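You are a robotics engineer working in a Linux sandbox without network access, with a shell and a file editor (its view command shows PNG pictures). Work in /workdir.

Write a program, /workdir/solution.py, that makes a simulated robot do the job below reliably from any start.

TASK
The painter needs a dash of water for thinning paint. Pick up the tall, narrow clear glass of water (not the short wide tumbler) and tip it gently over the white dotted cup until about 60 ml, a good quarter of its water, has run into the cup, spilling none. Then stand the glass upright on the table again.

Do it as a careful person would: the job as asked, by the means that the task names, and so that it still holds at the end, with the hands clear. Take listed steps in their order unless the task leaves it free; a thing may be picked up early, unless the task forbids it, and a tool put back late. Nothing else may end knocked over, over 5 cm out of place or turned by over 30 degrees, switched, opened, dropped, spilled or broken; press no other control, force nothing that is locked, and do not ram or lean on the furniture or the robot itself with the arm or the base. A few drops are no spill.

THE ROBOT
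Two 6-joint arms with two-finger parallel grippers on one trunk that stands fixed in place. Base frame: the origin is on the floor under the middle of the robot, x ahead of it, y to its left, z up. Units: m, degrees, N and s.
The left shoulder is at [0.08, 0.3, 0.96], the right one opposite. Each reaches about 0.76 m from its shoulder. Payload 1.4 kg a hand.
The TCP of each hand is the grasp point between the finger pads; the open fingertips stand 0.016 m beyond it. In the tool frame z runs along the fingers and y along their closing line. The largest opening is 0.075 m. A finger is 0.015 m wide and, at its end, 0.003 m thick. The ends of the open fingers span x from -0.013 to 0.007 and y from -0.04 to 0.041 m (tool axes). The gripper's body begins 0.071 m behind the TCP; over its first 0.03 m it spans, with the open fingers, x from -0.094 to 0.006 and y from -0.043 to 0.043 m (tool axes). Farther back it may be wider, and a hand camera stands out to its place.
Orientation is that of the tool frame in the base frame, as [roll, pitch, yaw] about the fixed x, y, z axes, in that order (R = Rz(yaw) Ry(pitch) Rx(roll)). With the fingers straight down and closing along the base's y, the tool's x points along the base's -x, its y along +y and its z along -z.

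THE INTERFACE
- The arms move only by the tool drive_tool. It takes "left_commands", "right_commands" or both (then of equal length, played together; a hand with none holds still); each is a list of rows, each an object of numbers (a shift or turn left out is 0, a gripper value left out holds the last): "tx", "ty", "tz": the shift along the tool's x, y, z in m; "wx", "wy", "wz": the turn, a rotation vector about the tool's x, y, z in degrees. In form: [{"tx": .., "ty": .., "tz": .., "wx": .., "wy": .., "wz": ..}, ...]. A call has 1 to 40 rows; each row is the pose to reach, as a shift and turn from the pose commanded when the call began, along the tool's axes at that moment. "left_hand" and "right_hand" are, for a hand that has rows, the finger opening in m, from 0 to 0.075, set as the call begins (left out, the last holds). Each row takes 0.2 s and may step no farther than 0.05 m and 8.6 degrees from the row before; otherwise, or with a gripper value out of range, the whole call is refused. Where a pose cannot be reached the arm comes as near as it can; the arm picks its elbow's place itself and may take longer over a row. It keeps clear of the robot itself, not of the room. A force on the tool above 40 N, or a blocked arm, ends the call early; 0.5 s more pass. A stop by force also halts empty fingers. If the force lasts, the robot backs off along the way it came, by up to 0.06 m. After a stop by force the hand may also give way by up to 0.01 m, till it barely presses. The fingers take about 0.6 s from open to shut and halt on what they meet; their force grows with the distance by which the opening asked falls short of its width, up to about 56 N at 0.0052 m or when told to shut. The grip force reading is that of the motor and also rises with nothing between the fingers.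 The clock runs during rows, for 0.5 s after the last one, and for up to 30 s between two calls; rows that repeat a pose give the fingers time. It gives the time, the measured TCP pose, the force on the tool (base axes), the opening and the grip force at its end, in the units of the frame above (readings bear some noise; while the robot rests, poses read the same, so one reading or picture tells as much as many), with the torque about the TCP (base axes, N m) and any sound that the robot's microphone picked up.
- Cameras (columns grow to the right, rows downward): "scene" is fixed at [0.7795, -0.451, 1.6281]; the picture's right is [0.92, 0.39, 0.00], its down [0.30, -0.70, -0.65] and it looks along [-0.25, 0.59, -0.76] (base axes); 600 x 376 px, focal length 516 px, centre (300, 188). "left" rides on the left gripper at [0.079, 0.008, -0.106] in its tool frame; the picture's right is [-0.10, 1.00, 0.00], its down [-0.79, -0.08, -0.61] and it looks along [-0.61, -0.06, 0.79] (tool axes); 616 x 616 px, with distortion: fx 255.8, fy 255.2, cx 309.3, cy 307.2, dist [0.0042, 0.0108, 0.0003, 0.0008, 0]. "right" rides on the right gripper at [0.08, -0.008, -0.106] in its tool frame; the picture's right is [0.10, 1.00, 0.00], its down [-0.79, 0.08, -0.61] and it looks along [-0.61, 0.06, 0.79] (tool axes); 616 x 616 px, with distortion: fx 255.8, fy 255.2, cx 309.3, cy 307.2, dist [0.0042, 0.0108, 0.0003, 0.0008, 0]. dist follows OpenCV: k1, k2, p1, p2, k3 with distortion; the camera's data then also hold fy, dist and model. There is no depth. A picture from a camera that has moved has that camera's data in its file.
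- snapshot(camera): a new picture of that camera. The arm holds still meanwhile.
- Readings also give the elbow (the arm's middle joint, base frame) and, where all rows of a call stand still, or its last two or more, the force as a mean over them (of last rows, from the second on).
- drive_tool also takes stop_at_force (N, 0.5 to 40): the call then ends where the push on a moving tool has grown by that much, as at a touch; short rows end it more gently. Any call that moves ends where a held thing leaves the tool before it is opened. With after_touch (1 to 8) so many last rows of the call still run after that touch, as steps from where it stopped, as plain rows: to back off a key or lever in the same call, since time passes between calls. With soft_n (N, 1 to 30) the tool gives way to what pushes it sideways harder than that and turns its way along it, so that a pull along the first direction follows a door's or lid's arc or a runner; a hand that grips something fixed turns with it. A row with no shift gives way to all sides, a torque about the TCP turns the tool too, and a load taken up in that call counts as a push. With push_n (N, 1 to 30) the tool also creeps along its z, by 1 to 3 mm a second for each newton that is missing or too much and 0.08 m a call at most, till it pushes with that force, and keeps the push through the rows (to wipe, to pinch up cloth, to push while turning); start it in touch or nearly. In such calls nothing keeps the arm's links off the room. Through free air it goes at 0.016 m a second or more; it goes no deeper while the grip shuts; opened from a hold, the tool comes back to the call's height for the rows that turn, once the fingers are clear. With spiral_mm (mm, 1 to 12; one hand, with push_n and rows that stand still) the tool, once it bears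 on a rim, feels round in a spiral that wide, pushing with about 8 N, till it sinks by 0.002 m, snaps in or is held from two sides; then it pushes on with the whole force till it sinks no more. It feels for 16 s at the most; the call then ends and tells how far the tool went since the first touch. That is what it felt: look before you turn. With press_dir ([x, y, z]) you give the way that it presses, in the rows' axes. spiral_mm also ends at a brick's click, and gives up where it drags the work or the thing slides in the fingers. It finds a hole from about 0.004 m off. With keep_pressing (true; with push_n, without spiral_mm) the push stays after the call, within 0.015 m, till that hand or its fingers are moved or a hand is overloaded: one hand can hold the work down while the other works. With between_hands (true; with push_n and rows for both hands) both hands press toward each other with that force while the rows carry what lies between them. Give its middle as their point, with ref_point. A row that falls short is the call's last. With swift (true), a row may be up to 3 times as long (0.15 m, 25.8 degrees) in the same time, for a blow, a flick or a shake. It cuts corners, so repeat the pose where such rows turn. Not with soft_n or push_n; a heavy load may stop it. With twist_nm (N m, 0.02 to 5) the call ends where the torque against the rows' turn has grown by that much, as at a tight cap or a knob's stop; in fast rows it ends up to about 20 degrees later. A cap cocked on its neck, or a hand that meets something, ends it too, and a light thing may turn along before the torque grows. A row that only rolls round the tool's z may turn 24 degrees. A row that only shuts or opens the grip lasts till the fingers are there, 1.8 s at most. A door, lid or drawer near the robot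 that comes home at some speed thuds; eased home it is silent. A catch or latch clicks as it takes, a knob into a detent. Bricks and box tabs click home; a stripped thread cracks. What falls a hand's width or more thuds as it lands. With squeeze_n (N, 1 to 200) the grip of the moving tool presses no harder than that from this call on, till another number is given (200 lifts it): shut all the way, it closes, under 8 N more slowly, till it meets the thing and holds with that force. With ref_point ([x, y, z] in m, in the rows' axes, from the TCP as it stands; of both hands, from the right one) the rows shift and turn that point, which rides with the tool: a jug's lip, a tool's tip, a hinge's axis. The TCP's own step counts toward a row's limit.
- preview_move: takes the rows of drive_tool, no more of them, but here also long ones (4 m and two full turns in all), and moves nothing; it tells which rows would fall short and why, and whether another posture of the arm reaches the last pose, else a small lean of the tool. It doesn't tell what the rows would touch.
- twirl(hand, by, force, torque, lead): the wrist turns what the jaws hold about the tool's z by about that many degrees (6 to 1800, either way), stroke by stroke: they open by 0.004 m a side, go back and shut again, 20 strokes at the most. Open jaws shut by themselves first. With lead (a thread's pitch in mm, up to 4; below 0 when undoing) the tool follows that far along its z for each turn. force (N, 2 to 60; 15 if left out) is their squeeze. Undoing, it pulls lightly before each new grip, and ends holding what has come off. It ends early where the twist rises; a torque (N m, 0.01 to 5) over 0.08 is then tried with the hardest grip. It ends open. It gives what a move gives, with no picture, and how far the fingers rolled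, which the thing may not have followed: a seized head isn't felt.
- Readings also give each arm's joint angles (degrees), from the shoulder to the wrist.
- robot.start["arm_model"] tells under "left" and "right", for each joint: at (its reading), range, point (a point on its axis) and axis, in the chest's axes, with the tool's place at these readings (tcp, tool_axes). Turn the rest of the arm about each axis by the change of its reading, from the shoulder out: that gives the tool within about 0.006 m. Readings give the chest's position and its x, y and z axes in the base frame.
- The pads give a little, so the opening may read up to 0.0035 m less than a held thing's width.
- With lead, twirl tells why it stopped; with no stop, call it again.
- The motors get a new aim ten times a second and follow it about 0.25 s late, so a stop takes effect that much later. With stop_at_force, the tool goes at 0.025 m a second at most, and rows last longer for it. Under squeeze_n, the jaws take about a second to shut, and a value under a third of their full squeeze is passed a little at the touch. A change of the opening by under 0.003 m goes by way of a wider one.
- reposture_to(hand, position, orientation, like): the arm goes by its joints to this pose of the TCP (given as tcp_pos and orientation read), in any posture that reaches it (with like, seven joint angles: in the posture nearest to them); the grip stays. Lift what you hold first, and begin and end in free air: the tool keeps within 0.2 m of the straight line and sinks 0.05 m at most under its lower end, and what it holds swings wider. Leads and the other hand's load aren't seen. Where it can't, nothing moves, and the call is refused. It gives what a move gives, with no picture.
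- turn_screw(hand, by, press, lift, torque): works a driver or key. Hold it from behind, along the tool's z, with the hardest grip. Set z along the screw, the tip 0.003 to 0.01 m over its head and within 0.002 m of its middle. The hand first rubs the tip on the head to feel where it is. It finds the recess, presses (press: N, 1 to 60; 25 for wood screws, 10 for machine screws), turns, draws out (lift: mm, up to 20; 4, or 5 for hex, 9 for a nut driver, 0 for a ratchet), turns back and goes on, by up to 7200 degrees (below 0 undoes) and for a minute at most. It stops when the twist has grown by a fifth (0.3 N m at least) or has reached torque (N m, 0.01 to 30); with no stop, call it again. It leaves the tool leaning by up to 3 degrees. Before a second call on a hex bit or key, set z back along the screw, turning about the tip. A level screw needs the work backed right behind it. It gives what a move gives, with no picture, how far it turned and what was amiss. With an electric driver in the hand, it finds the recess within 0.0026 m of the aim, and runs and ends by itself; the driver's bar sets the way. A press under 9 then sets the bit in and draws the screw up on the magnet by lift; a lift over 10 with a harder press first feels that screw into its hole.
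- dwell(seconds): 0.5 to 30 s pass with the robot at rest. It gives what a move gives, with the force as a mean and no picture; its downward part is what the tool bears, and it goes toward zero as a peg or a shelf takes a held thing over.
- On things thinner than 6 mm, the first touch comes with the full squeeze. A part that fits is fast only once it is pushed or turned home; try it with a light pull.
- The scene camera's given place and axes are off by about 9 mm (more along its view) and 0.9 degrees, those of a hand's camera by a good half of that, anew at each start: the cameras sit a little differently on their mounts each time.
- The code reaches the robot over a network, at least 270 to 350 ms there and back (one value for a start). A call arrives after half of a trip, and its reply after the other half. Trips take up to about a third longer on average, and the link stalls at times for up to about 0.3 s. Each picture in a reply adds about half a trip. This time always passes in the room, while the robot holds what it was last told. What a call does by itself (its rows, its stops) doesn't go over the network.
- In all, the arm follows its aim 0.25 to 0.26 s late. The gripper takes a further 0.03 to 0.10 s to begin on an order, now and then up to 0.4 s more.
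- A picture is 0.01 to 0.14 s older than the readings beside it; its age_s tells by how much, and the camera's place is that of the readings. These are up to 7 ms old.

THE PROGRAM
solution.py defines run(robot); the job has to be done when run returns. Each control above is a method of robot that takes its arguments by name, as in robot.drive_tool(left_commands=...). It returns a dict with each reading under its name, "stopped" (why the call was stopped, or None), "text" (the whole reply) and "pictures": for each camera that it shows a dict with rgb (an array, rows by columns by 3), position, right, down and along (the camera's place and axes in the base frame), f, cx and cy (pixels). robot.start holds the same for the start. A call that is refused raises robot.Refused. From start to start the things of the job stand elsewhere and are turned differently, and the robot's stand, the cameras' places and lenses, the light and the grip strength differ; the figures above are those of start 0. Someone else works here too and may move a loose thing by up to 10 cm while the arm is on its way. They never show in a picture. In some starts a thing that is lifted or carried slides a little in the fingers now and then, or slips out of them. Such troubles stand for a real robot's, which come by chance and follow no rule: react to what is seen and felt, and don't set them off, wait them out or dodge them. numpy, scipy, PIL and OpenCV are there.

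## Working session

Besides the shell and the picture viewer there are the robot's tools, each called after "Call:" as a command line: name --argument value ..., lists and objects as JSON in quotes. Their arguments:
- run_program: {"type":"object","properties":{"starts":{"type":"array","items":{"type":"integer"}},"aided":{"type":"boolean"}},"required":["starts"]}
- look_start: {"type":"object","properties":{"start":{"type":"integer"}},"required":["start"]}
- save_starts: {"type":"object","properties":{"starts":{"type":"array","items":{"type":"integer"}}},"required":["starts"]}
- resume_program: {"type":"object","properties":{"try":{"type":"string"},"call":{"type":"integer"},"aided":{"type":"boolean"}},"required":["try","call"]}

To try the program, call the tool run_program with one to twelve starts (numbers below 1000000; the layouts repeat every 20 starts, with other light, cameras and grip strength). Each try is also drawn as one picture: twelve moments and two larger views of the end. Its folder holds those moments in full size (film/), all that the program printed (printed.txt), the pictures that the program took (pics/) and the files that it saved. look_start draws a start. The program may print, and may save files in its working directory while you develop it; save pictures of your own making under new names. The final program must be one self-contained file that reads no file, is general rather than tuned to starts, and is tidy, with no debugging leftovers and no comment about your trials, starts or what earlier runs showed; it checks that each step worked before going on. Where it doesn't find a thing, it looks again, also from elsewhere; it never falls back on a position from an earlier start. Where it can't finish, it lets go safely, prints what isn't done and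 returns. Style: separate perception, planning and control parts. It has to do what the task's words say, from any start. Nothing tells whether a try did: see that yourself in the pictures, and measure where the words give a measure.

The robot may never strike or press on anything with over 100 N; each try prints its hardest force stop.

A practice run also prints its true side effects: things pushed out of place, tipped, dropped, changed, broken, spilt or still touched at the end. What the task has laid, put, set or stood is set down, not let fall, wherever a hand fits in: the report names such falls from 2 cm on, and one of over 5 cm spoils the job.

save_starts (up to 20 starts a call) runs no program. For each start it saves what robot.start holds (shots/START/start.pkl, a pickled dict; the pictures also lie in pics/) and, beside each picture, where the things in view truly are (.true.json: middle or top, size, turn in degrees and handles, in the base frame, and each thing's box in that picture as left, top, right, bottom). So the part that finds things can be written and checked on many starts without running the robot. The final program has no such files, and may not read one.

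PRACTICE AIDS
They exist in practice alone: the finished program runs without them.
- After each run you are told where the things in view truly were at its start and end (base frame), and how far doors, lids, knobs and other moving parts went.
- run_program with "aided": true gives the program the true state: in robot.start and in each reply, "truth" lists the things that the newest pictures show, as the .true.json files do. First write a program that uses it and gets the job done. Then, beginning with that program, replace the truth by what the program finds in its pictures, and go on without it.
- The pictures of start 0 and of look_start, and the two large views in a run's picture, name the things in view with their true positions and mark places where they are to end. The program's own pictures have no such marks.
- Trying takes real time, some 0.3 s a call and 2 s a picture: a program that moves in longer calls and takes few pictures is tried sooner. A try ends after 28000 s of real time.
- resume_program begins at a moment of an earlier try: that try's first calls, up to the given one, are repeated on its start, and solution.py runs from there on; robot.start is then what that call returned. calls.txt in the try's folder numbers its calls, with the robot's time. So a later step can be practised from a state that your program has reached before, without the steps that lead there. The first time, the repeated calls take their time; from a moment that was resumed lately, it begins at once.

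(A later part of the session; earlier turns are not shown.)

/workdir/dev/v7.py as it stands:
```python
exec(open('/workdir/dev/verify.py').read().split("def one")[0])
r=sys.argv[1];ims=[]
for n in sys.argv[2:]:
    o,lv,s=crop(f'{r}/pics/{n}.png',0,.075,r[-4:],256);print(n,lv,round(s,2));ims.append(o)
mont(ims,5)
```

View /tmp/a.png

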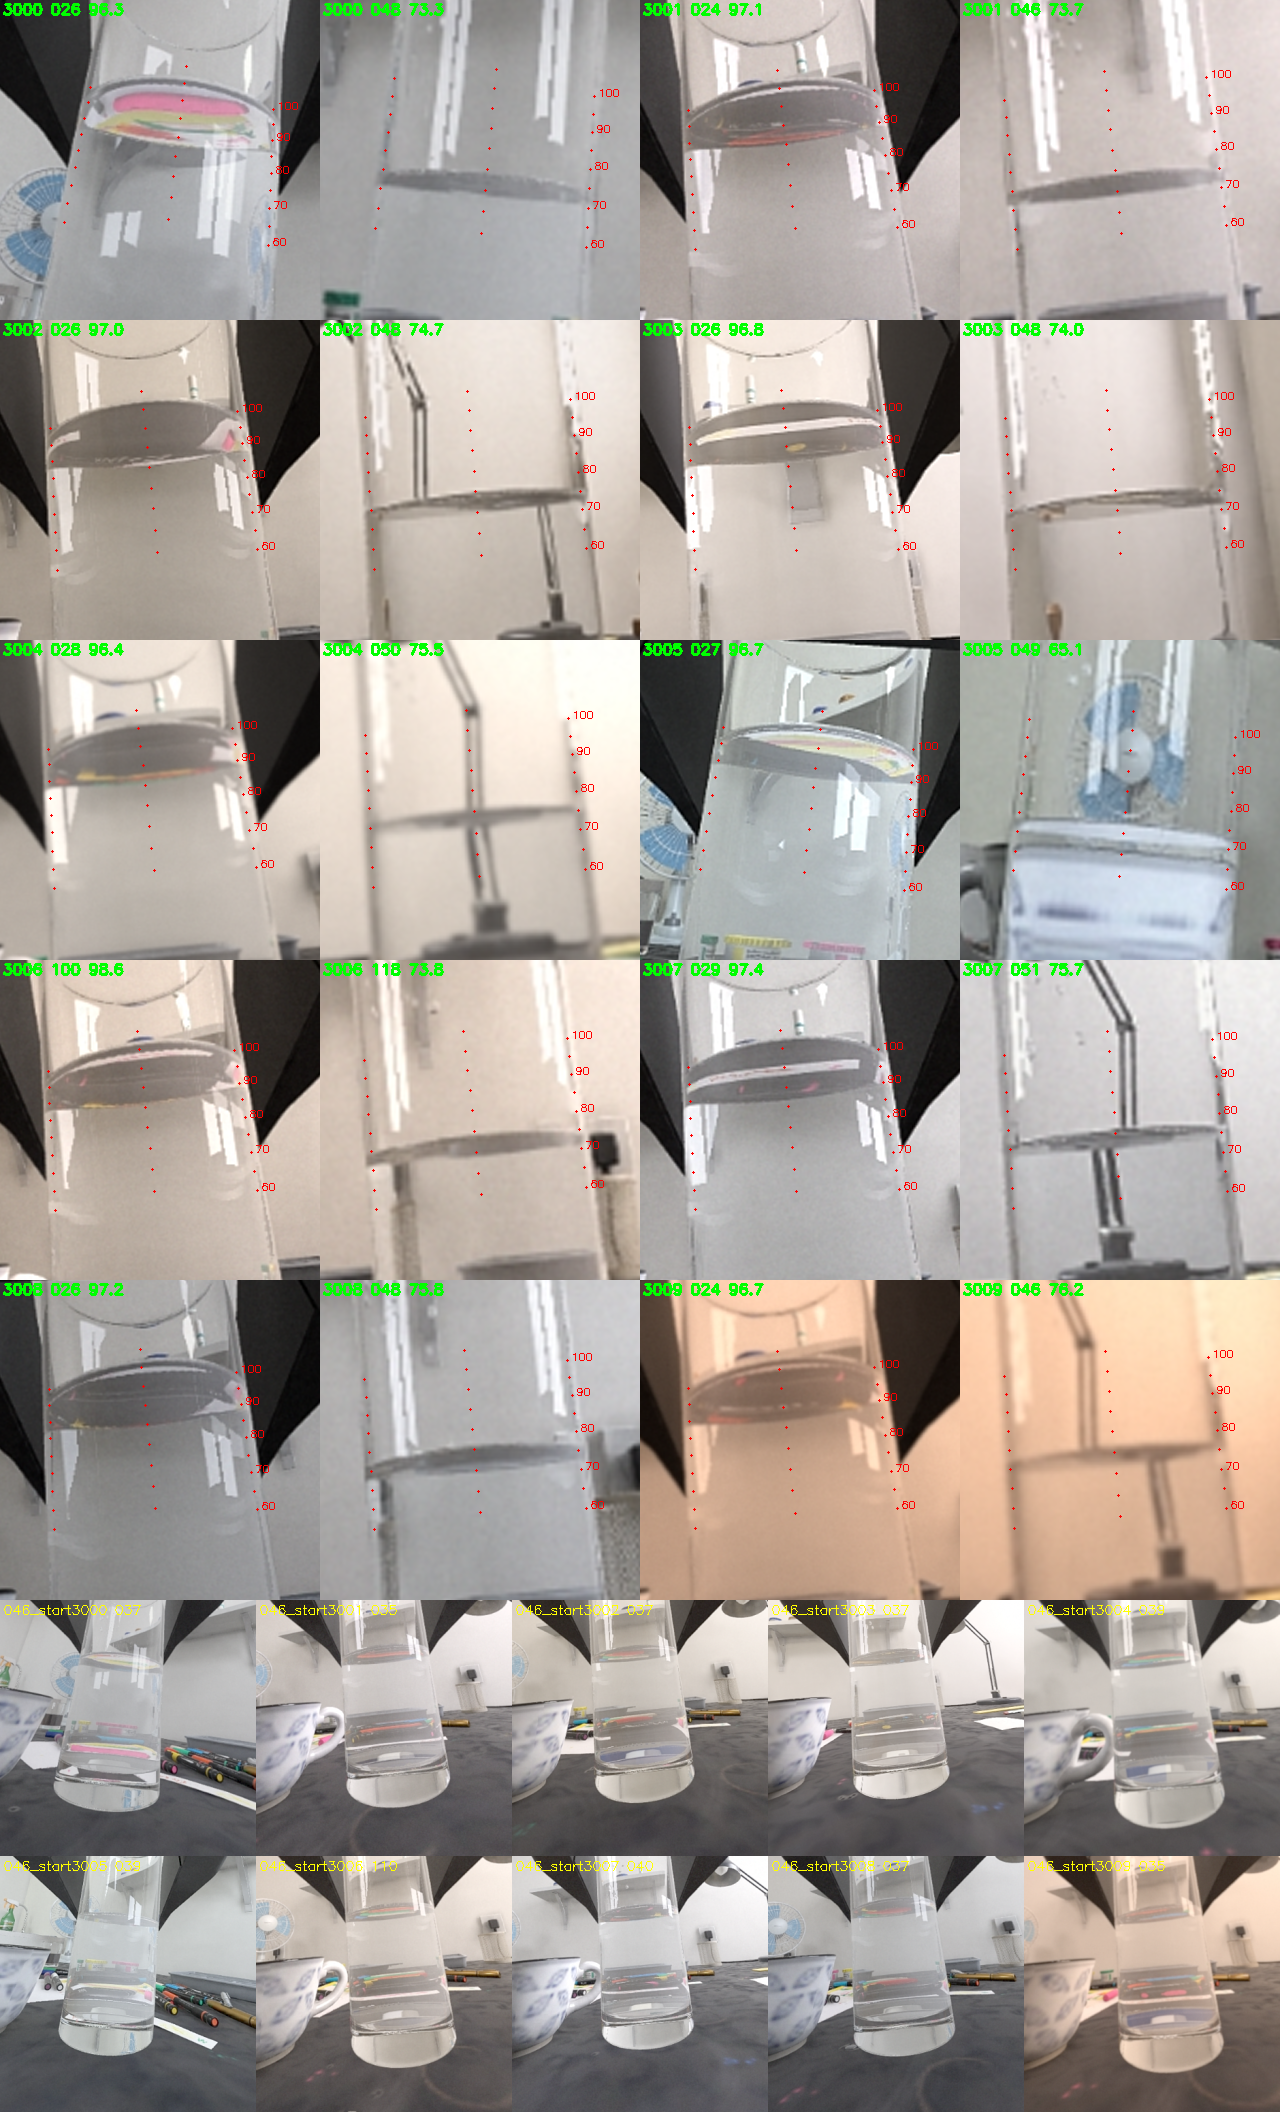

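```bash
cd /workdir; md5sum solution.py dev/final_v3.py; ls runs | tail -15; ls runs/046_start3005/pics
```

```text
79693904287f85f91f78c803ed5cf33b  solution.py
79693904287f85f91f78c803ed5cf33b  dev/final_v3.py
043_start2002
043_start2003
043_start2009
044_start2003
045_start2003
046_start3000
046_start3001
046_start3002
046_start3003
046_start3004
046_start3005
046_start3006
046_start3007
046_start3008
046_start3009
000_left.json
000_left.png
000_right.json
000_right.png
000_scene.json
000_scene.png
003_scene.json
003_scene.png
006_scene.json
006_scene.png
007_right.json
007_right.png
011_right.json
011_right.png
013_right.json
013_right.png
017_right.json
017_right.png
020_right.json
020_right.png
023_right.json
023_right.png
024_scene.json
024_scene.png
027_right.json
027_right.png
028_scene.json
028_scene.png
031_right.json
031_right.png
034_right.json
034_right.png
039_right.json
039_right.png
042_right.json
042_right.png
045_right.json
045_right.png
049_right.json
049_right.png
```

```bash
cd /workdir; wc -l solution.py; cat solution.py | sed -n 1,420p
```

```text
1275 solution.py
"""Pour about 60 ml of water from the tall glass into the dotted cup and stand the glass back.

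Parts: geometry, perception (pictures to places and water levels), planning (kinematics,
clearance, choice of grasp and pour) and control (moving the soft arms, the job's steps).
Lengths are in m, angles in degrees, volumes in ml.
"""
from dataclasses import dataclass
from functools import cached_property

import cv2
import numpy as np
from scipy.optimize import brentq, least_squares
from scipy.spatial.transform import Rotation

# ---------------------------------------------------------------- the things

TABLE_Z = 0.76
WANTED_ML = 60.0

GLASS_HEIGHT = 0.150
GLASS_FOOT_RADIUS = 0.0297
GLASS_RIM_RADIUS = 0.0316
GLASS_WALL = 0.0012
GLASS_BASE = 0.0137    # thickness of its bottom
GLASS_WEIGHT = 2.85    # N, empty
GLASS_BALANCE = 0.058  # height of its centre of mass
FULL_LEVEL = 0.097     # where its water is first looked for; the level is measured before pouring
WATER_WEIGHT = 0.0098  # N a ml
WATER_INDEX = 1.33

CUP_HEIGHT = 0.076
CUP_RADIUS = 0.050
CUP_PROFILE = np.polyfit((0.008, 0.020, 0.035, 0.050, 0.068),  # radius of its wall by height
                         (0.032, 0.0358, 0.042, 0.0446, 0.0459), 3)

# ------------------------------------------------------------------ geometry

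X_AXIS, Y_AXIS, Z_AXIS = np.eye(3)


def turn(axis, degrees):
    """Rotation matrix (or a stack of them) about a unit axis."""
    return Rotation.from_rotvec(np.multiply.outer(degrees, axis), degrees=True).as_matrix()


def rotvec(rotation):
    return Rotation.from_matrix(rotation).as_rotvec(degrees=True)


def pose(rotation=np.eye(3), position=(0.0, 0.0, 0.0)):
    """4 x 4 pose (or a stack of them)."""
    rotation, position = np.asarray(rotation, float), np.asarray(position, float)
    out = np.zeros(np.broadcast_shapes(rotation.shape[:-2], position.shape[:-1]) + (4, 4))
    out[..., :3, :3], out[..., :3, 3], out[..., 3, 3] = rotation, position, 1.0
    return out


def carry(frame, points):
    """Points given in a frame (or a stack of frames), expressed in its parent."""
    return points @ np.swapaxes(frame[..., :3, :3], -1, -2) + frame[..., None, :3, 3]


def unit(vectors):
    return vectors / np.maximum(np.linalg.norm(vectors, axis=-1, keepdims=True), 1e-12)


def heading(degrees):
    a = np.radians(degrees)
    return np.stack([np.cos(a), np.sin(a), np.zeros_like(a)], -1)


def bearing(vector):
    return np.degrees(np.arctan2(vector[..., 1], vector[..., 0]))


def nearest_rotation(matrix):
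    u, _, v = np.linalg.svd(matrix)
    return u @ v


def blend(start, end, share):
    """The pose (or poses) at this share of the straight way from start to end."""
    spin = rotvec(end[:3, :3] @ start[:3, :3].T)
    return pose(turn(spin, share) @ start[:3, :3],
                start[:3, 3] + np.multiply.outer(share, end[:3, 3] - start[:3, 3]))


def between(start, end, step, swing):
    """Poses from start (left out) to end, no farther apart than this step and this turn."""
    shift = np.linalg.norm(end[:3, 3] - start[:3, 3])
    spin = np.linalg.norm(rotvec(end[:3, :3] @ start[:3, :3].T))
    count = int(np.ceil(max(shift / step, spin / swing, 1)))
    return blend(start, end, np.arange(1, count + 1) / count)


def glass_radius(height):
    return GLASS_FOOT_RADIUS + (GLASS_RIM_RADIUS - GLASS_FOOT_RADIUS) * height / GLASS_HEIGHT


def inner_radius(height):
    return glass_radius(height) - GLASS_WALL


def upright(foot, yaw):
    """Pose of a standing thing: origin in the middle of its foot, z up, x on this bearing."""
    return pose(turn(Z_AXIS, yaw), foot)


def water_ml(level, tilt=0.0):
    """Water in the glass when it stands at this level on the side toward which the glass tips."""
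    radius = inner_radius((level + GLASS_BASE) / 2)
    across = np.linspace(-radius, radius, 401)
    depth = np.maximum(level - GLASS_BASE - (radius - across) * np.tan(np.radians(tilt)), 0)
    return 1e6 * (depth * 2 * np.sqrt(np.abs(radius ** 2 - across ** 2))).sum() * radius / 200


def level_of(millilitres):
    return brentq(lambda level: water_ml(level) - millilitres, GLASS_BASE, GLASS_HEIGHT)


def brim_tilt(millilitres):
    """Tilt at which this much water reaches the lip."""
    return brentq(lambda tilt: water_ml(GLASS_HEIGHT, tilt) - millilitres, 0.0, 89.0)


@dataclass
class Cup:
    foot: np.ndarray
    handle: float  # bearing


# ---------------------------------------------------------------- perception

def camera_frame(data):
    return pose(nearest_rotation(np.array([data["right"], data["down"], data["along"]]).T),
                data["position"])


class Picture:
    """A camera picture that projects points and tells how well curves lie on its edges."""

    BINS = 16
    ANY, STEP = range(2)

    def __init__(self, data, doubt=0.015):
        self.doubt = doubt  # by how much (radians) the camera may be turned from its given axes
        self.frame = camera_frame(data)
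        self.focal = np.array([data["f"], data.get("fy", data["f"])])
        self.centre = np.array([data["cx"], data["cy"]])
        self.dist = np.array(data.get("dist", np.zeros(5)))
        self.grey = np.asarray(data["rgb"], np.float32).mean(2)

    def close_up(self, points, scale):
        """Keep only the part that shows these points, enlarged to about this many pixels a metre."""
        pixels = self.project(points)
        left, top = np.maximum(pixels.min(0) - 20, 0).astype(int)
        right, bottom = np.maximum(pixels.max(0) + 20, (left + 40, top + 40)).astype(int)
        zoom = np.clip(scale * np.linalg.norm(points.mean(0) - self.position) / self.focal[0], 1, 3)
        self.grey = cv2.resize(self.grey[top:bottom, left:right], None, fx=zoom, fy=zoom,
                               interpolation=cv2.INTER_CUBIC)
        self.focal, self.centre = zoom * self.focal, zoom * (self.centre - (left, top) + 0.5) - 0.5
        return self

    @cached_property
    def edges(self):
        """For each direction: any edge and a step to lighter, each in -1 to 1."""
        y, x = np.mgrid[-6:7, -6:7].astype(np.float32)
        steps, lines = [], []
        for angle in np.arange(self.BINS) * np.pi / self.BINS:
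            across = x * np.cos(angle) + y * np.sin(angle)
            along = y * np.cos(angle) - x * np.sin(angle)
            bell = np.exp(-across ** 2 / 2.4 - along ** 2 / 10)
            odd, even = across * bell, (1 - across ** 2 / 1.2) * bell
            even -= bell * even.sum() / bell.sum()
            steps.append(cv2.filter2D(self.grey, -1, odd / np.abs(odd).sum()))
            lines.append(cv2.filter2D(self.grey, -1, even / np.abs(even).sum()))
        steps, lines = np.float32(steps), np.float32(lines)
        size = np.hypot(steps, lines)
        strongest = size.max(0)
        scale = cv2.dilate(strongest, np.ones((5, 5))) + 2 * np.median(strongest) + 0.2
        return np.float32([size - np.roll(size, self.BINS // 2, 0), steps]) / np.float32(scale)

    @property
    def position(self):
        return self.frame[:3, 3]

    def project(self, points):
        seen = (points - self.position) @ self.frame[:3, :3]
        flat = seen[..., :2] / np.maximum(seen[..., 2:], 1e-3)
        if self.dist.any():
            k1, k2, p1, p2, k3 = self.dist
            x, y = flat[..., 0], flat[..., 1]
            r = np.minimum(x * x + y * y, 9)
            flat = flat * (1 + r * (k1 + r * (k2 + r * k3)))[..., None] + np.stack(
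                [2 * p1 * x * y + p2 * (r + 2 * x * x), 2 * p2 * x * y + p1 * (r + 2 * y * y)], -1)
        return flat * self.focal + self.centre

    def along(self, curves, kind=ANY):
        """Mean edge strength along curves (..., points, 3); what is out of view counts as 0.

        A STEP counts positive where the picture is lighter on the right of the way.
        """
        pixels = self.project(curves)
        way = np.diff(pixels, axis=-2)
        normal = np.rint(np.arctan2(way[..., 0], -way[..., 1]) * self.BINS / np.pi).astype(int)
        x, y = np.moveaxis(pixels[..., :-1, :] + way / 2, -1, 0)
        rows, columns = self.grey.shape
        inside = (x >= 0) & (x <= columns - 1) & (y >= 0) & (y <= rows - 1)
        values = cv2.remap(self.edges[kind].reshape(-1, columns), np.float32(np.where(inside, x, -9)),
                           np.float32(np.where(inside, y, 0) + normal % self.BINS * rows),
                           cv2.INTER_LINEAR)
        if kind == self.STEP:
            values = values * (1 - 2 * (normal // self.BINS % 2))
        return values.mean(-1)


def climb(score, guess, spread, rounds=12, count=300):
    """Maximise score(stack of vectors) near a guess by sampling ever closer round the best."""
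    random = np.random.default_rng(0)
    best, shape = np.array(guess, float), np.diag(np.array(spread, float) ** 2)
    for _ in range(rounds):
        tries = np.vstack([best, random.multivariate_normal(best, shape, count, method="eigh")])
        values = score(tries)
        elite = tries[np.argsort(-values)[:count // 15]]
        away = elite - elite[0]
        best, shape = elite[0], 0.25 * shape + 0.5 * away.T @ away / len(away)
    return best, values.max()


def search(score, tries, spread, keep=8):
    """The best of the climbs from the most promising tries."""
    values = np.concatenate([score(part) for part in np.array_split(tries, len(tries) // 2000 + 1)])
    results = []
    for _ in range(keep):
        first = tries[np.argmax(values)]
        results.append(climb(score, first, spread))
        values[np.all(np.abs(tries - first) <= spread, axis=1)] = -np.inf
    return max(results, key=lambda result: result[1])


def scatter(spread, count=16000):
    """Random vectors round zero, the narrow ones more often."""
    random = np.random.default_rng(0)
    return random.normal(size=(count, len(spread))) * spread * random.uniform(0.3, 1.2, (count, 1))


class Body:
    """Placements of a round thing. Angles (radians) run clockwise from the side facing the eye."""

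    def __init__(self, feet, axes, eye):
        self.feet, self.axes = feet, unit(np.broadcast_to(axes, feet.shape))
        self.eye_height = ((eye - feet) * self.axes).sum(1, keepdims=True)
        out = eye - feet - self.axes * self.eye_height
        self.eye_range = np.linalg.norm(out, axis=1, keepdims=True)
        self.front = out / self.eye_range
        self.left = np.cross(self.front, self.axes)

    def points(self, radius, height, angle):
        radius, height, angle = (np.atleast_2d(v)[..., None] for v in (radius, height, angle))
        out = np.cos(angle) * self.front[:, None] + np.sin(angle) * self.left[:, None]
        return self.feet[:, None] + height * self.axes[:, None] + radius * out

    def grazing(self, radius, slope=0.0, height=0.0):
        """Angle at which the line of sight grazes a wall of this radius and slope at this height."""
        reach = radius + slope * (self.eye_height - height)
        return np.arccos(np.clip(reach / self.eye_range, -1, 1))

    def front_arc(self, radius, height):
        return self.points(radius, height, self.grazing(radius) * np.linspace(-0.85, 0.85, 21))


FULL_TURN = np.linspace(-np.pi, np.pi, 41)


def glass_sides(body):
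    heights = np.linspace(0.004, GLASS_HEIGHT - 0.004, 33)
    angle = body.grazing(GLASS_FOOT_RADIUS, (GLASS_RIM_RADIUS - GLASS_FOOT_RADIUS) / GLASS_HEIGHT)
    return (body.points(glass_radius(heights), heights, angle),
            body.points(glass_radius(heights), heights, -angle)[:, ::-1])


def glass_rim(body):
    return body.points(GLASS_RIM_RADIUS - GLASS_WALL / 2, GLASS_HEIGHT - 0.0005, FULL_TURN)


def glass_from_above(picture, body, level):
    """How well placements of the filled glass match a picture taken from well above it."""
    sides = sum(picture.along(side) + picture.along(side, Picture.STEP) for side in glass_sides(body))
    surface = body.points(inner_radius(level), level, np.linspace(2.0, 2 * np.pi - 2.0, 15))
    return (sides / 2 + 2 * picture.along(glass_rim(body)) + picture.along(surface, Picture.STEP)
            + picture.along(body.front_arc(inner_radius(GLASS_BASE), GLASS_BASE), Picture.STEP)) / 6


def glass_from_near(picture, body, level):
    """How well placements of the glass match a picture from the hand (level None: not known)."""
    foot = body.front_arc(GLASS_FOOT_RADIUS, 0.0004)
    bottom = body.front_arc(inner_radius(GLASS_BASE), GLASS_BASE)
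    total = (sum(picture.along(side) for side in glass_sides(body))
             + 1.2 * picture.along(glass_rim(body))
             + 0.5 * (picture.along(foot) + picture.along(foot, Picture.STEP))
             + 0.3 * (picture.along(bottom) + picture.along(bottom, Picture.STEP))
             - 0.5 * picture.along(body.front_arc(GLASS_FOOT_RADIUS, -0.007)))
    if level is None:
        return total / 4.8
    return (total + 0.6 * picture.along(body.front_arc(inner_radius(level), level))) / 5.4


def cup_match(picture, body, handles=None):
    """How well placements of the cup, with these bearings of its handle, match a picture.

    The cup is light with a dark rim; it is a rounded square with the handle on a corner.
    """
    corner = 0.0 if handles is None else np.radians(bearing(body.front) - handles)[:, None]
    bulge = 0.0 if handles is None else 0.033

    def wall(radius, height, angle):
        return body.points(radius * (1 + bulge * np.cos(4 * (angle - corner))), height, angle)

    heights = np.linspace(0.010, 0.068, 13)
    radii = np.polyval(CUP_PROFILE, heights)
    grazing = body.grazing(radii, np.polyval(np.polyder(CUP_PROFILE), heights), heights)
    curves = [(2.0, wall(0.0452, 0.0739, FULL_TURN)),
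              (1.0, wall(0.0487, 0.0722, body.grazing(0.0487) * np.linspace(0.9, -0.9, 21))),
              (0.5, wall(radii, heights, grazing)), (0.5, wall(radii, heights, -grazing)[:, ::-1])]
    if handles is not None:
        bend = np.linspace(-1.7, 1.7, 15)
        loop = body.points(0.0584 + 0.02 * np.cos(bend), 0.046 + 0.02 * np.sin(bend), corner)
        aside = 0.0058 * unit(np.cross(np.gradient(loop, axis=1), loop - picture.position))
        curves += [(0.3, loop + aside), (0.3, (loop - aside)[:, ::-1])]
    return sum(weight * picture.along(curve, Picture.STEP) for weight, curve in curves) / 4.3


def table_places():
    """A fine grid on the part of the table that the arms can reach (x, y, z and no lean)."""
    x, y = np.mgrid[0.36:0.90:0.003, -0.45:0.45:0.003]
    return np.column_stack([x.ravel(), y.ravel(), np.tile((TABLE_Z, 0.0, 0.0), (x.size, 1))])


def table_picture(data):
    """The scene camera's picture of that part of the table, at a scale that suits the edge filters."""
    feet = table_places()[::7, :3]
    return Picture(data).close_up(np.vstack([feet, feet + GLASS_HEIGHT * Z_AXIS]), 750.0)


def standing(picture, tries):
    """Bodies for rows of x, y, z and two leans, with what each costs for being unlikely."""
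    axes = np.column_stack([tries[:, 3:5], np.ones(len(tries))])
    oddness = np.column_stack([(tries[:, 2] - TABLE_Z) / 0.35, tries[:, 3:5]]) / picture.doubt
    feet = tries[:, :3] + GLASS_HEIGHT / 2 * (Z_AXIS - unit(axes))
    return Body(feet, axes, picture.position), 0.01 * (oddness ** 2).sum(1)


def find_glass(picture, level, least=0.33):
    """The foot of the tall glass anywhere on the table, or None if nothing scores that well."""
    def score(tries):
        body, cost = standing(picture, tries)
        return glass_from_above(picture, body, level) - cost

    spread = np.r_[0.004, 0.004, np.array([0.15, 0.5, 0.5]) * picture.doubt]
    best, value = search(score, table_places(), spread)
    return np.r_[best[:2], TABLE_Z] if value > least else None


def find_cup(picture):
    """The cup anywhere on the table, or None."""
    def score(tries):
        body, cost = standing(picture, tries)
        return cup_match(picture, body, tries[:, 5] if tries.shape[1] > 5 else None) - cost

    spread = np.r_[0.004, 0.004, np.array([0.15, 0.5, 0.5]) * picture.doubt]
    place, _ = search(score, table_places(), spread)
    tries = np.array([(*place, handle) for handle in np.arange(0.0, 360, 5)])
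    best, value = search(score, tries, np.r_[spread / 2, 12.0])
    return Cup(np.r_[best[:2], TABLE_Z], best[5]) if value > 0.39 else None


def refit(score, expected, pivot, spread):
    """The pose near an expected one that scores best, and its score.

    It shifts along and turns about the expected pose's axes, at the pivot, by about the spread.
    """
    hinge = pose(expected[:3, :3], pivot)
    spread = np.array(spread, float)

    def placed(tries):
        moves = pose(Rotation.from_rotvec(tries[:, 3:], degrees=True).as_matrix(), tries[:, :3])
        return hinge @ moves @ np.linalg.inv(hinge) @ expected

    def likely(tries):
        return score(placed(tries)) - 0.004 * ((tries / np.maximum(spread, 1e-9)) ** 2).sum(1)

    best, _ = search(likely, scatter(spread), np.minimum(spread / 2, (0.003,) * 3 + (0.8,) * 3))
    found = placed(best[None])
    return found[0], score(found)[0]


def fit_glass(picture, expected, pivot, spread, level=None):
    """The glass's pose near an expected one, and the score of the match."""
    def score(poses):
        return glass_from_near(picture, Body(poses[:, :3, 3], poses[:, :3, 2], picture.position), level)

    found, value = refit(score, expected, pivot, spread)
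    side = unit(np.cross(found[:3, 2], expected[:3, 0]))
    return pose(np.column_stack([np.cross(side, found[:3, 2]), side, found[:3, 2]]), found[:3, 3]), value


def best_match_round(picture, foot, level):
    """The score of the best match of the standing glass within a hand's width of this foot."""
    def score(tries):
        axes = np.column_stack([tries[:, 3:], np.ones(len(tries))])
        return glass_from_near(picture, Body(foot + tries[:, :3], axes, picture.position), level)

    x, y = np.mgrid[-0.11:0.11:0.002, -0.11:0.11:0.002]
    tries = np.column_stack([x.ravel(), y.ravel(), np.zeros((x.size, 3))])
    return search(score, tries, (0.004, 0.004, 0.003, 0.015, 0.015))[1]


def fit_cup(picture, cup):
    """The cup near where it is expected, seen from the hand, or None."""
    def score(poses):
```

```bash
cd /workdir/dev; OMP_NUM_THREADS=1 python v7.py ../runs/046_start3005 027_right 039_right 042_right; grep -v '^$' ../runs/046_start3005/printed.txt | tail -20
```

```text
027_right 0.09674181198142011 0.56
039_right 0.0724308283852553 0.54
042_right None 0.54
About 67 ml have left the glass.
```

```bash
cd /workdir; sed -n 420,860p solution.py
```

```text
    def score(poses):
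        body = Body(poses[:, :3, 3], poses[:, :3, 2], picture.position)
        return cup_match(picture, body, bearing(poses[:, :3, 0]))

    found, value = refit(score, upright(cup.foot, cup.handle), cup.foot + CUP_HEIGHT * Z_AXIS,
                         (0.011, 0.011, 0.005, 0.7, 0.7, 4.0))
    rim = carry(found, CUP_HEIGHT * Z_AXIS[None])[0]
    return Cup(rim - CUP_HEIGHT * Z_AXIS, bearing(found[:3, 0])) if value > 0.33 else None


def surface_edges(body, levels, slopes):
    """The near edge of the water's surface, and its far edge as it appears through the water."""
    radius = inner_radius(levels)
    angle = body.grazing(GLASS_FOOT_RADIUS) * np.linspace(-0.85, 0.85, 41)

    def surface(at):
        return levels + radius * (slopes[:, :1] * np.cos(at) + slopes[:, 1:] * np.sin(at))

    way = np.hypot(body.eye_range - radius * np.cos(angle), radius * np.sin(angle))
    bent = np.arcsin(body.eye_range * np.sin(angle) / way / WATER_INDEX)
    far = seen = surface(angle + np.pi - 2 * bent)
    for _ in range(3):
        rising = np.arcsin(np.sin(np.arctan2(seen - body.eye_height, way)) / WATER_INDEX)
        seen = far - 2 * radius * np.cos(bent) * np.tan(rising)
    return body.points(radius, surface(angle), angle), body.points(radius, seen + 0.0006, angle)


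def water_level(picture, glass, expected):
    """Height of the water in a glass that is about upright and seen from below that height, or None."""
    body = Body(glass[None, :3, 3], glass[:3, 2], picture.position)
    slope = -np.array([body.front[0, 2], body.left[0, 2]]) / glass[2, 2]
    margin = 0.0035 * glass[:3, 2]

    def score(tries):
        near, far = surface_edges(body, tries[:, :1], slope + tries[:, 1:])
        apart = np.linalg.norm(picture.project(near) - picture.project(far), axis=2).max(1)
        distinct = np.clip(apart / 4 - 0.3, 0, 1)  # seen edge-on, the two are one edge
        behind = picture.along(far) - 0.4 * picture.along(far, Picture.STEP)
        edges = picture.along(near) + distinct * behind
        clutter = picture.along(near + margin) + picture.along(far - margin)
        return ((edges - 0.7 * clutter) / 2.4 - 0.01 * ((tries[:, 1:] / 0.012) ** 2).sum(1)
                - 0.1 * np.minimum(((tries[:, 0] - expected) / 0.01) ** 2, 1))

    levels = np.arange(expected - 0.012, FULL_LEVEL + 0.009, 0.0003)
    best, value = search(score, np.outer(levels, X_AXIS), (0.001, 0.01, 0.01), keep=5)
    return best[0] if value > 0.28 else None


# Outline of the open finger on the +y side, in the tool frame.
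FINGER = np.array([(0.0035, 0.0583, -0.0405), (0.0035, 0.0452, -0.0081), (0.0035, 0.0404, 0.0187),
                   (0.0004, 0.0375, 0.0177), (-0.0158, 0.0375, 0.0067), (-0.0403, 0.0375, -0.031)])


def mount_error(picture, tool):
    """How far the hand's camera sits from its given place (tool frame), told by the open fingers."""
    outline = np.vstack([np.linspace(a, b, 12, endpoint=False) for a, b in zip(FINGER, FINGER[1:])])

    def score(errors):
        return sum(picture.along(carry(tool, finger - errors[:, None]), Picture.STEP)
                   for finger in (outline, outline[::-1] * (1, -1, 1))) / 2

    error, value = search(score, scatter((0.005,) * 3, 6000), (0.0015,) * 3, keep=4)
    return error if value > 0.4 else None


# ------------------------------------------------------------------ planning

class Chain:
    """Kinematics of one arm, on stacks of joint vectors."""

    STIFFNESS = np.array([80.0, 80.0, 80.0, 10.0, 10.0, 10.0])  # N m / rad
    SIDE_POSTURE = np.array([0.0, 50.0, 90.0, -30.0, 90.0, 0.0])

    def __init__(self, start, hand):
        model = start["arm_model"][hand]
        chest = pose(np.array(start["chest axes"]).T, start["chest position"])
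        self.joints = [i for i, axis in enumerate(model["axis"]) if any(axis)]
        self.home = np.array(model["at"])[self.joints]
        self.limits = np.array(model["range"])[self.joints]
        self.axes = unit(np.array(model["axis"])[self.joints] @ chest[:3, :3].T)
        self.points = carry(chest, np.array(model["point"])[self.joints])
        self.tool = chest @ pose(nearest_rotation(np.array(model["tool_axes"]).T), model["tcp"])

    def forward(self, q):
        """Tool poses, with each joint's axis and a point on it."""
        frame, axes, points = pose(position=np.zeros((len(q), 3))), [], []
        for axis, point, angle in zip(self.axes, self.points, (q - self.home).T):
            axes.append(frame[:, :3, :3] @ axis)
            points.append(carry(frame, point[None])[:, 0])
            spin = turn(axis, angle)
            frame = frame @ pose(spin, point - spin @ point)
        return frame @ self.tool, np.stack(axes, 1), np.stack(points, 1)

    def inverse(self, tools, seed=None):
        """Joint vectors for tool poses, and whether each pose is reached."""
        q = np.tile(self.SIDE_POSTURE if seed is None else seed, (len(tools), 1))
        if seed is None:
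            q[:, 0] = bearing(tools[:, :3, 3] - self.points[0]) * self.axes[0, 2]
        for _ in range(30):
            now, axes, points = self.forward(q)
            spin = np.radians(rotvec(tools[:, :3, :3] @ np.swapaxes(now[:, :3, :3], 1, 2)))
            error = np.hstack([tools[:, :3, 3] - now[:, :3, 3], 0.2 * spin])
            miss = np.linalg.norm(error, axis=1)
            if miss.max() < 1e-4:
                break
            jac = np.concatenate([np.cross(axes, now[:, None, :3, 3] - points), 0.2 * axes], 2)
            step = np.linalg.solve(jac @ np.swapaxes(jac, 1, 2) + 3e-5 * np.eye(6),
                                   jac @ error[..., None])[..., 0]
            step = np.degrees(step)
            step *= 15 / np.maximum(np.abs(step).max(1, keepdims=True), 15)
            q = np.clip(q + step, *self.limits.T)
        return q, miss < 1e-3

    def sag(self, q, weight, centre):
        """How far the joints give way under a weight (N) at a point of the tool frame."""
        tools, axes, points = self.forward(q)
        lever = np.cross(axes, carry(tools, centre[None]) - points)[..., 2]
        return np.degrees(-lever * np.reshape(weight, (-1, 1)) / self.STIFFNESS)

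    def droop(self, q, weight, centre):
        """The rotation vector by which the tool dips under such a weight."""
        return np.einsum("nj,njk->nk", self.sag(q, weight, centre), self.forward(q)[1])

    def yielding(self, q, centre):
        """For each joint, the way (1 or -1) in which it lets a loaded tool dip, or else 0."""
        share = self.forward(q[None])[1][0] @ unit(self.droop(q[None], 1.0, centre)[0])
        return np.sign(share) * (np.abs(share) > 0.3)

    def freedom(self, q):
        """Degrees left to the nearest joint limit or to the stretched elbow."""
        _, _, points = self.forward(q)
        upper, fore = unit(points[:, 2] - points[:, 1]), unit(points[:, 3] - points[:, 2])
        bend = np.degrees(np.arccos(np.clip((upper * fore).sum(1), -1, 1)))
        margin = np.minimum(q - self.limits[:, 0], self.limits[:, 1] - q).min(1)
        return np.minimum(margin, bend - 5)


# Balls (x, y, z, radius) that cover the hand, in the tool frame.
HAND_BALLS = np.array(
    [(x, side * y, z, r) for side in (-1, 1) for x, y, z, r in (
        (-0.003, 0.038, 0.008, 0.008), (-0.005, 0.040, -0.012, 0.010),
        (-0.006, 0.043, -0.034, 0.012), (-0.003, 0.052, -0.058, 0.011),
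        (-0.028, 0.042, -0.058, 0.013), (-0.012, 0.026, -0.087, 0.020),
        (-0.044, 0.026, -0.087, 0.020), (-0.076, 0.026, -0.087, 0.020))]
    + [(-0.044, 0.0, -0.125, 0.040), (0.015, 0.0, -0.120, 0.012),
       (0.045, 0.0, -0.115, 0.012), (0.082, 0.0, -0.112, 0.021)])
GLASS_BALLS = np.array([(0.0, 0.0, z, glass_radius(z)) for z in np.linspace(0.03, 0.12, 7)]
                       + [(*(glass_radius(z) - 0.006) * heading(a)[:2], z, 0.006)
                          for z in (0.005, 0.132, 0.145) for a in np.arange(0.0, 360, 30)])


def arm_balls(chain, q):
    """Centres and radii of balls that cover the hand, the wrist and the forearm."""
    tools, _, points = chain.forward(q)
    links = np.stack([points[:, 4], points[:, 3], 0.7 * points[:, 3] + 0.3 * points[:, 2]], 1)
    return (np.concatenate([carry(tools, HAND_BALLS[:, :3]), links], 1),
            np.r_[HAND_BALLS[:, 3], 0.05, 0.045, 0.04])


def gap_to_column(centres, radii, foot, radius, height):
    """Least gap between balls and an upright cylinder."""
    out = np.linalg.norm(centres[..., :2] - foot[:2], axis=-1) - radius
    over = centres[..., 2] - foot[2] - height
    gap = np.hypot(np.maximum(out, 0), np.maximum(over, 0)) + np.minimum(np.maximum(out, over), 0)
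    return (gap - radii).min(-1)


def gap_to_cup(cup, centres, radii):
    handle = cup.foot + 0.064 * heading(cup.handle)
    return np.minimum(gap_to_column(centres, radii, cup.foot, CUP_RADIUS + 0.002, CUP_HEIGHT),
                      gap_to_column(centres, radii, handle, 0.02, 0.072))


def side_grip(pitch, height):
    """Pose of the tool in the glass's frame: fingers level across it, camera underneath."""
    return pose(turn(Y_AXIS, 90.0 + pitch), (0.001, 0.0, height))


GRIPS = [side_grip(*grip) for grip in ((20, 0.082), (15, 0.089), (10, 0.096), (5, 0.103))]
HIGHEST_GRIP = 0.113      # any higher, the glass has slid down
LEAST_STREAM_GAP = 0.029  # any nearer, a small slide would bring a finger into the stream
FIRST_LOOK = pose(turn(Y_AXIS, 122.0), (-0.145, 0.0, 0.160))  # in the glass's frame
STAND_OFFS = (0.10, 0.055, 0.0)
CARRY_HEIGHT = 0.03
EASY_DROOP = 9.5  # with much more, the loaded tool rests so far off its aim that it counts as blocked


def balance_point(grip):
    """The held glass's centre of mass in the tool frame."""
    return carry(np.linalg.inv(grip), GLASS_BALANCE * Z_AXIS[None])[0]


def stream_gap(grip, spin):
    """How far from the slanting upper edge of the fingers the water leaves the glass."""
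    lip = GLASS_RIM_RADIUS * heading(-spin) + GLASS_HEIGHT * Z_AXIS
    corner, edge = FINGER[-2], unit(FINGER[-1] - FINGER[-2])
    return (carry(np.linalg.inv(grip), lip[None])[0] - corner) @ np.cross(Y_AXIS, edge)


def backed_off(grip, distance):
    return pose(position=(-distance, 0.0, distance / 20)) @ grip


def raised(frame, height):
    return pose(position=height * Z_AXIS) @ frame


@dataclass
class Pour:
    direction: float  # bearing in which the glass tips
    spin: float       # turn of the glass's frame about its own axis, from that bearing
    rise: float       # height of the lip over the cup's rim

    def poses(self, cup, tilts):
        """Poses of the glass that bring its lip over the cup as it tips."""
        tilts = np.asarray(tilts, float)
        back = np.interp(tilts, (0, 30, 45, 56, 62), (0.105, 0.068, 0.042, 0.022, 0.013))
        low = CUP_HEIGHT + self.rise
        height = np.interp(tilts, (0, 45, 56, 62, 70),
                           (GLASS_HEIGHT + CARRY_HEIGHT, low + 0.028, low + 0.014, low + 0.007, low))
        lip = cup.foot - np.outer(back, heading(self.direction)) + np.outer(height, Z_AXIS)
        lean = turn(Z_AXIS, self.direction) @ turn(Y_AXIS, tilts)
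        return pose(lean @ turn(Z_AXIS, self.spin),
                    lip - lean @ (GLASS_RIM_RADIUS, 0.0, GLASS_HEIGHT))


@dataclass
class Plan:
    hand: str
    grip: np.ndarray
    yaw: float
    cost: float


def shortfall(value, wanted):
    return np.maximum(1 - value / wanted, 0)


def strain(freedom):
    """The cost of nearing a joint limit or the stretched elbow, where small errors grow large."""
    return 3 * shortfall(freedom, 35.0) + 8 * shortfall(freedom, 25.0)


def room(chain, grip, glasses, cup):
    """For poses of the held glass: the arm's joints, its freedom and the gaps to cup and table."""
    q, reached = chain.inverse(glasses @ grip)
    centres, radii = arm_balls(chain, q)
    cup_gap = np.minimum(gap_to_cup(cup, centres, radii),
                         gap_to_cup(cup, carry(glasses, GLASS_BALLS[:, :3]), GLASS_BALLS[:, 3]))
    table_gap = (centres[..., 2] - radii).min(1) - cup.foot[2]
    return q, np.where(reached, chain.freedom(q), -1.0), cup_gap, table_gap


def excess_droop(chain, q, grip, margin=0.0):
    """By how many degrees the full glass would make the tool dip more than is easy."""
    weight = GLASS_WEIGHT + WATER_WEIGHT * water_ml(FULL_LEVEL)
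    droop = np.linalg.norm(chain.droop(q, weight, balance_point(grip)), axis=1)
    return np.maximum(droop + margin - EASY_DROOP, 0)


def plan_hover(chain, grip, place, cup):
    """Pose of the glass just over a place, turned and drawn in till the arm bears it easily."""
    swings, backs = (grid.ravel() for grid in np.meshgrid(np.arange(-40.0, 41, 10), np.arange(5) / 40))
    glasses = raised(place, CARRY_HEIGHT) @ pose(turn(Z_AXIS, swings), -np.outer(backs, X_AXIS))
    q, freedom, cup_gap, _ = room(chain, grip, glasses, cup)
    cost = (8 * shortfall(cup_gap, 0.03) + shortfall(cup_gap, 0.2) + strain(freedom)
            + 3 * excess_droop(chain, q, grip, margin=0.2) + np.abs(swings) / 50 + 12 * backs)
    return glasses[np.argmin(cost)]


def plan_pour(chain, grip, cup, glass_foot):
    """The best way to tip the glass over the cup with this grip, and its cost."""
    tilts = (0, 20, 40, 56, 62, 68, 76)
    outward = bearing(cup.foot - chain.points[0])
    pours = [Pour(outward + side * (spin + swing), -side * spin, rise)
             for side in (-1, 1) for swing in range(-45, 46, 15) for spin in (50, 60, 70)
             for rise in (0.035, 0.045, 0.056)]
    glasses = np.concatenate([pour.poses(cup, tilts) for pour in pours])
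    q, freedom, cup_gap, table_gap = room(chain, grip, glasses, cup)
    risk = (6 * shortfall(cup_gap, 0.02) + 4 * shortfall(table_gap, 0.02)
            + strain(freedom) + np.abs(q[:, 4] - 90) / 100 + 4 * excess_droop(chain, q, grip))
    risk[(freedom < 14) | (cup_gap < 0.006) | (table_gap < 0.008)] = np.inf
    way = np.linalg.norm(glasses[::len(tilts), :2, 3] - glass_foot[:2], axis=1)
    gaps = np.array([stream_gap(grip, pour.spin) for pour in pours])
    cost = (risk.reshape(len(pours), -1).max(1) + 5 * way + 14 * shortfall(gaps, 0.0355)
            + [30 * pour.rise + (70 - abs(pour.spin)) / 15 for pour in pours])
    cost[gaps < LEAST_STREAM_GAP] = np.inf
    best = int(np.argmin(cost))
    return pours[best], cost[best]


def approach_risk(chain, grip, places, cup):
    """The risk of coming at (or leaving) the glass in each of these poses; infinite if it can't be done."""
    ways = np.array([FIRST_LOOK, raised(grip, CARRY_HEIGHT)]
                    + [backed_off(grip, distance) for distance in STAND_OFFS])
    q, reached = chain.inverse((places[:, None] @ ways).reshape(-1, 4, 4))
    cup_gap, freedom = gap_to_cup(cup, *arm_balls(chain, q)), chain.freedom(q)
    risk = 6 * shortfall(cup_gap, 0.05) + strain(freedom)
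    risk[~reached | (freedom < 14) | (cup_gap < 0.008)] = np.inf
    return risk.reshape(len(places), -1).max(1)


def plan_approach(chain, grip, glass_foot, cup):
    """The best bearing on which to come at the glass with this grip, and its cost."""
    swings = np.arange(-50.0, 51, 10)
    yaws = bearing(glass_foot - chain.points[0]) + swings
    cost = approach_risk(chain, grip, upright(glass_foot, yaws), cup) + np.abs(swings) / 50
    best = int(np.argmin(cost))
    return yaws[best], cost[best]


def plan_return(chain, grip, place, under_hand, cup):
    """Where to stand the glass: as near to where it stood as the arm's reach and the cup allow."""
    places = np.array([place @ pose(position=-back * X_AXIS) for back in (0.0, 0.01, 0.02, 0.03)]
                      + [upright(foot, plan_approach(chain, grip, foot, cup)[0])
                         for foot in (place[:3, 3], under_hand[:3, 3])])
    cost = (approach_risk(chain, grip, places, cup)
            + 120 * np.linalg.norm(places[:, :3, 3] - place[:3, 3], axis=1))
    cost[gap_to_cup(cup, carry(places, GLASS_BALLS[:, :3]), GLASS_BALLS[:, 3]) < 0.015] = np.inf
    return places[np.argmin(cost)] if np.isfinite(cost.min()) else under_hand


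def plan_carry(chain, grip, start, end, cup):
    """Poses of the upright glass from start to end: straight, or over the cup if that is in the way."""
    straight = between(start, end, 0.015, 4.0)
    gaps = room(chain, grip, straight, cup)[2]
    if gaps.min() >= min(0.015, gaps[0], gaps[-1]) - 0.002:
        return straight
    corners = [start, raised(start, CUP_HEIGHT), raised(end, CUP_HEIGHT), end]
    return np.concatenate([between(a, b, 0.02, 5.0) for a, b in zip(corners, corners[1:])])


def plan_job(chains, glass_foot, cup, failed=()):
    """The arm, grip and approach that leave the most room for the whole job, or None.

    Plans like those that have failed count as worse.
    """
    plans = []
    for hand, chain in chains.items():
        for rank, grip in enumerate(GRIPS):
            yaw, cost = plan_approach(chain, grip, glass_foot, cup)
            if np.isfinite(cost):
                cost += plan_pour(chain, grip, cup, glass_foot)[1] + 0.4 * rank
                cost += sum(0.5 + (plan.grip is grip) for plan in failed if plan.hand == hand)
                plans.append(Plan(hand, grip, yaw, cost))
    return min((p for p in plans if np.isfinite(p.cost)), key=lambda p: p.cost, default=None)


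# ---------------------------------------------------------- control: the arms

class Halt(Exception):
    """A step did not work."""


class Arm:
    """One soft arm. Its poses are the readings, set right by what its camera has seen."""

    FRICTION = np.array([0.22, 0.75, 0.5, 0.8, 0.4, 0.25])    # degrees by which a joint trails
    LOADED_FRICTION = np.array([0.22, 1.05, 0.5, 0.6, 0.4, 0.25])
    OFFSET_SPREAD = np.array([0.5, 0.5, 0.7, 2.5, 2.0, 2.5])  # degrees by which it may be misread
    LEAST_FREEDOM = 10.0  # nearer to a limit or to the stretched elbow, the arm strays
    EASING = (-1.0, -1.4, -1.4, -1.4, 0.0, 1.2)  # last downward leads under a load, as shares of friction

    def __init__(self, robot, hand):
        self.robot, self.hand = robot, hand
        self.side = 1 if hand == "left" else -1
        self.chain = Chain(robot.start, hand)
        self.weight, self.centre = 0.0, np.zeros(3)
        self.lead, self.bias, self.offset = np.zeros((3, 6))
        self.verticals = []
        self.adrift = False  # a stop has changed the aim
        self._note(robot.start)
        self.command = self.goal = self.reading
        self.given_mount = np.linalg.inv(self.reading) @ camera_frame(robot.start["pictures"][hand])
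        self.mount = self.given_mount

    @property
    def q(self):
        return self.angles + self.offset

    @property
    def tool(self):
        return self.chain.forward(self.q[None])[0][0]

    @property
    def width(self):
        return self.reply[f"{self.hand}_width"]

    @property
    def propped(self):
        """Whether the tool has ended well above its goal, as when the table bears what it holds."""
        return self.tool[2, 3] > self.goal[2, 3] + 0.018

    def _read(self, reading, seed):
        self.reading = reading
        self.angles = self.chain.inverse(reading[None], seed)[0][0]

    def _note(self, reply):
        self.reply = reply
        spin = Rotation.from_euler("xyz", reply[f"{self.hand}_orientation"], degrees=True)
        self._read(pose(spin.as_matrix(), reply[f"{self.hand}_tcp_pos"]),
                   np.array(reply[f"{self.hand}_joint angles"])[self.chain.joints])

    def _call(self, control, command, **arguments):
        try:
            self._note(control(**arguments))
        except self.robot.Refused as refusal:
            raise Halt(f"a move of the {self.hand} arm was refused: {refusal}") from None
        self.command = command
        if self.reply["stopped"]:
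            self.command, self.adrift = self.reading, True
            raise Halt(f"the {self.hand} arm was stopped: {self.reply['stopped']}")

    def _send(self, commands, **options):
        commands = np.concatenate([between(a, b, 0.048, 8.2)
                                   for a, b in zip([self.command, *commands], commands)])
        for part in np.array_split(commands, (len(commands) + 39) // 40):
            steps = np.linalg.inv(self.command) @ part
            rows = [dict(zip(("tx", "ty", "tz", "wx", "wy", "wz"), row))
                    for row in np.hstack([steps[:, :3, 3], rotvec(steps[:, :3, :3])]).tolist()]
            self._call(self.robot.drive_tool, part[-1], **{f"{self.hand}_commands": rows}, **options)

    def _follow(self, path, weights):
        """Follow joint vectors, leading each joint by its friction and its sag under the weights."""
        friction, leads = self.FRICTION, []
        if weights.any():
            yielding = self.chain.yielding(path[-1], self.centre)
            friction, self.bias = self.LOADED_FRICTION, np.where(yielding, 0.0, self.bias)
        for move in np.diff(np.vstack([self.q, path]), axis=0):
            self.lead = np.clip(self.lead + 3 * move, -friction, friction)
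            leads.append(self.lead)
        if weights[-1]:
            # A tool that rests far off its aim counts as blocked. Coming to rest from a little
            # above, it is nearest to it: friction then bears all that it can of the weight.
            leads += [np.where(yielding, share * friction * yielding, self.lead) for share in self.EASING]
            path = np.vstack([path, [path[-1]] * len(self.EASING)])
            weights = np.r_[weights, [weights[-1]] * len(self.EASING)]
        aims = path - self.offset + self.bias - self.chain.sag(path, weights, self.centre) + leads
        self.lead, self.weight, self.goal = leads[-1], weights[-1], self.chain.forward(path[-1:])[0][0]
        self._send(self.chain.forward(aims)[0])
        if not self.propped:
```

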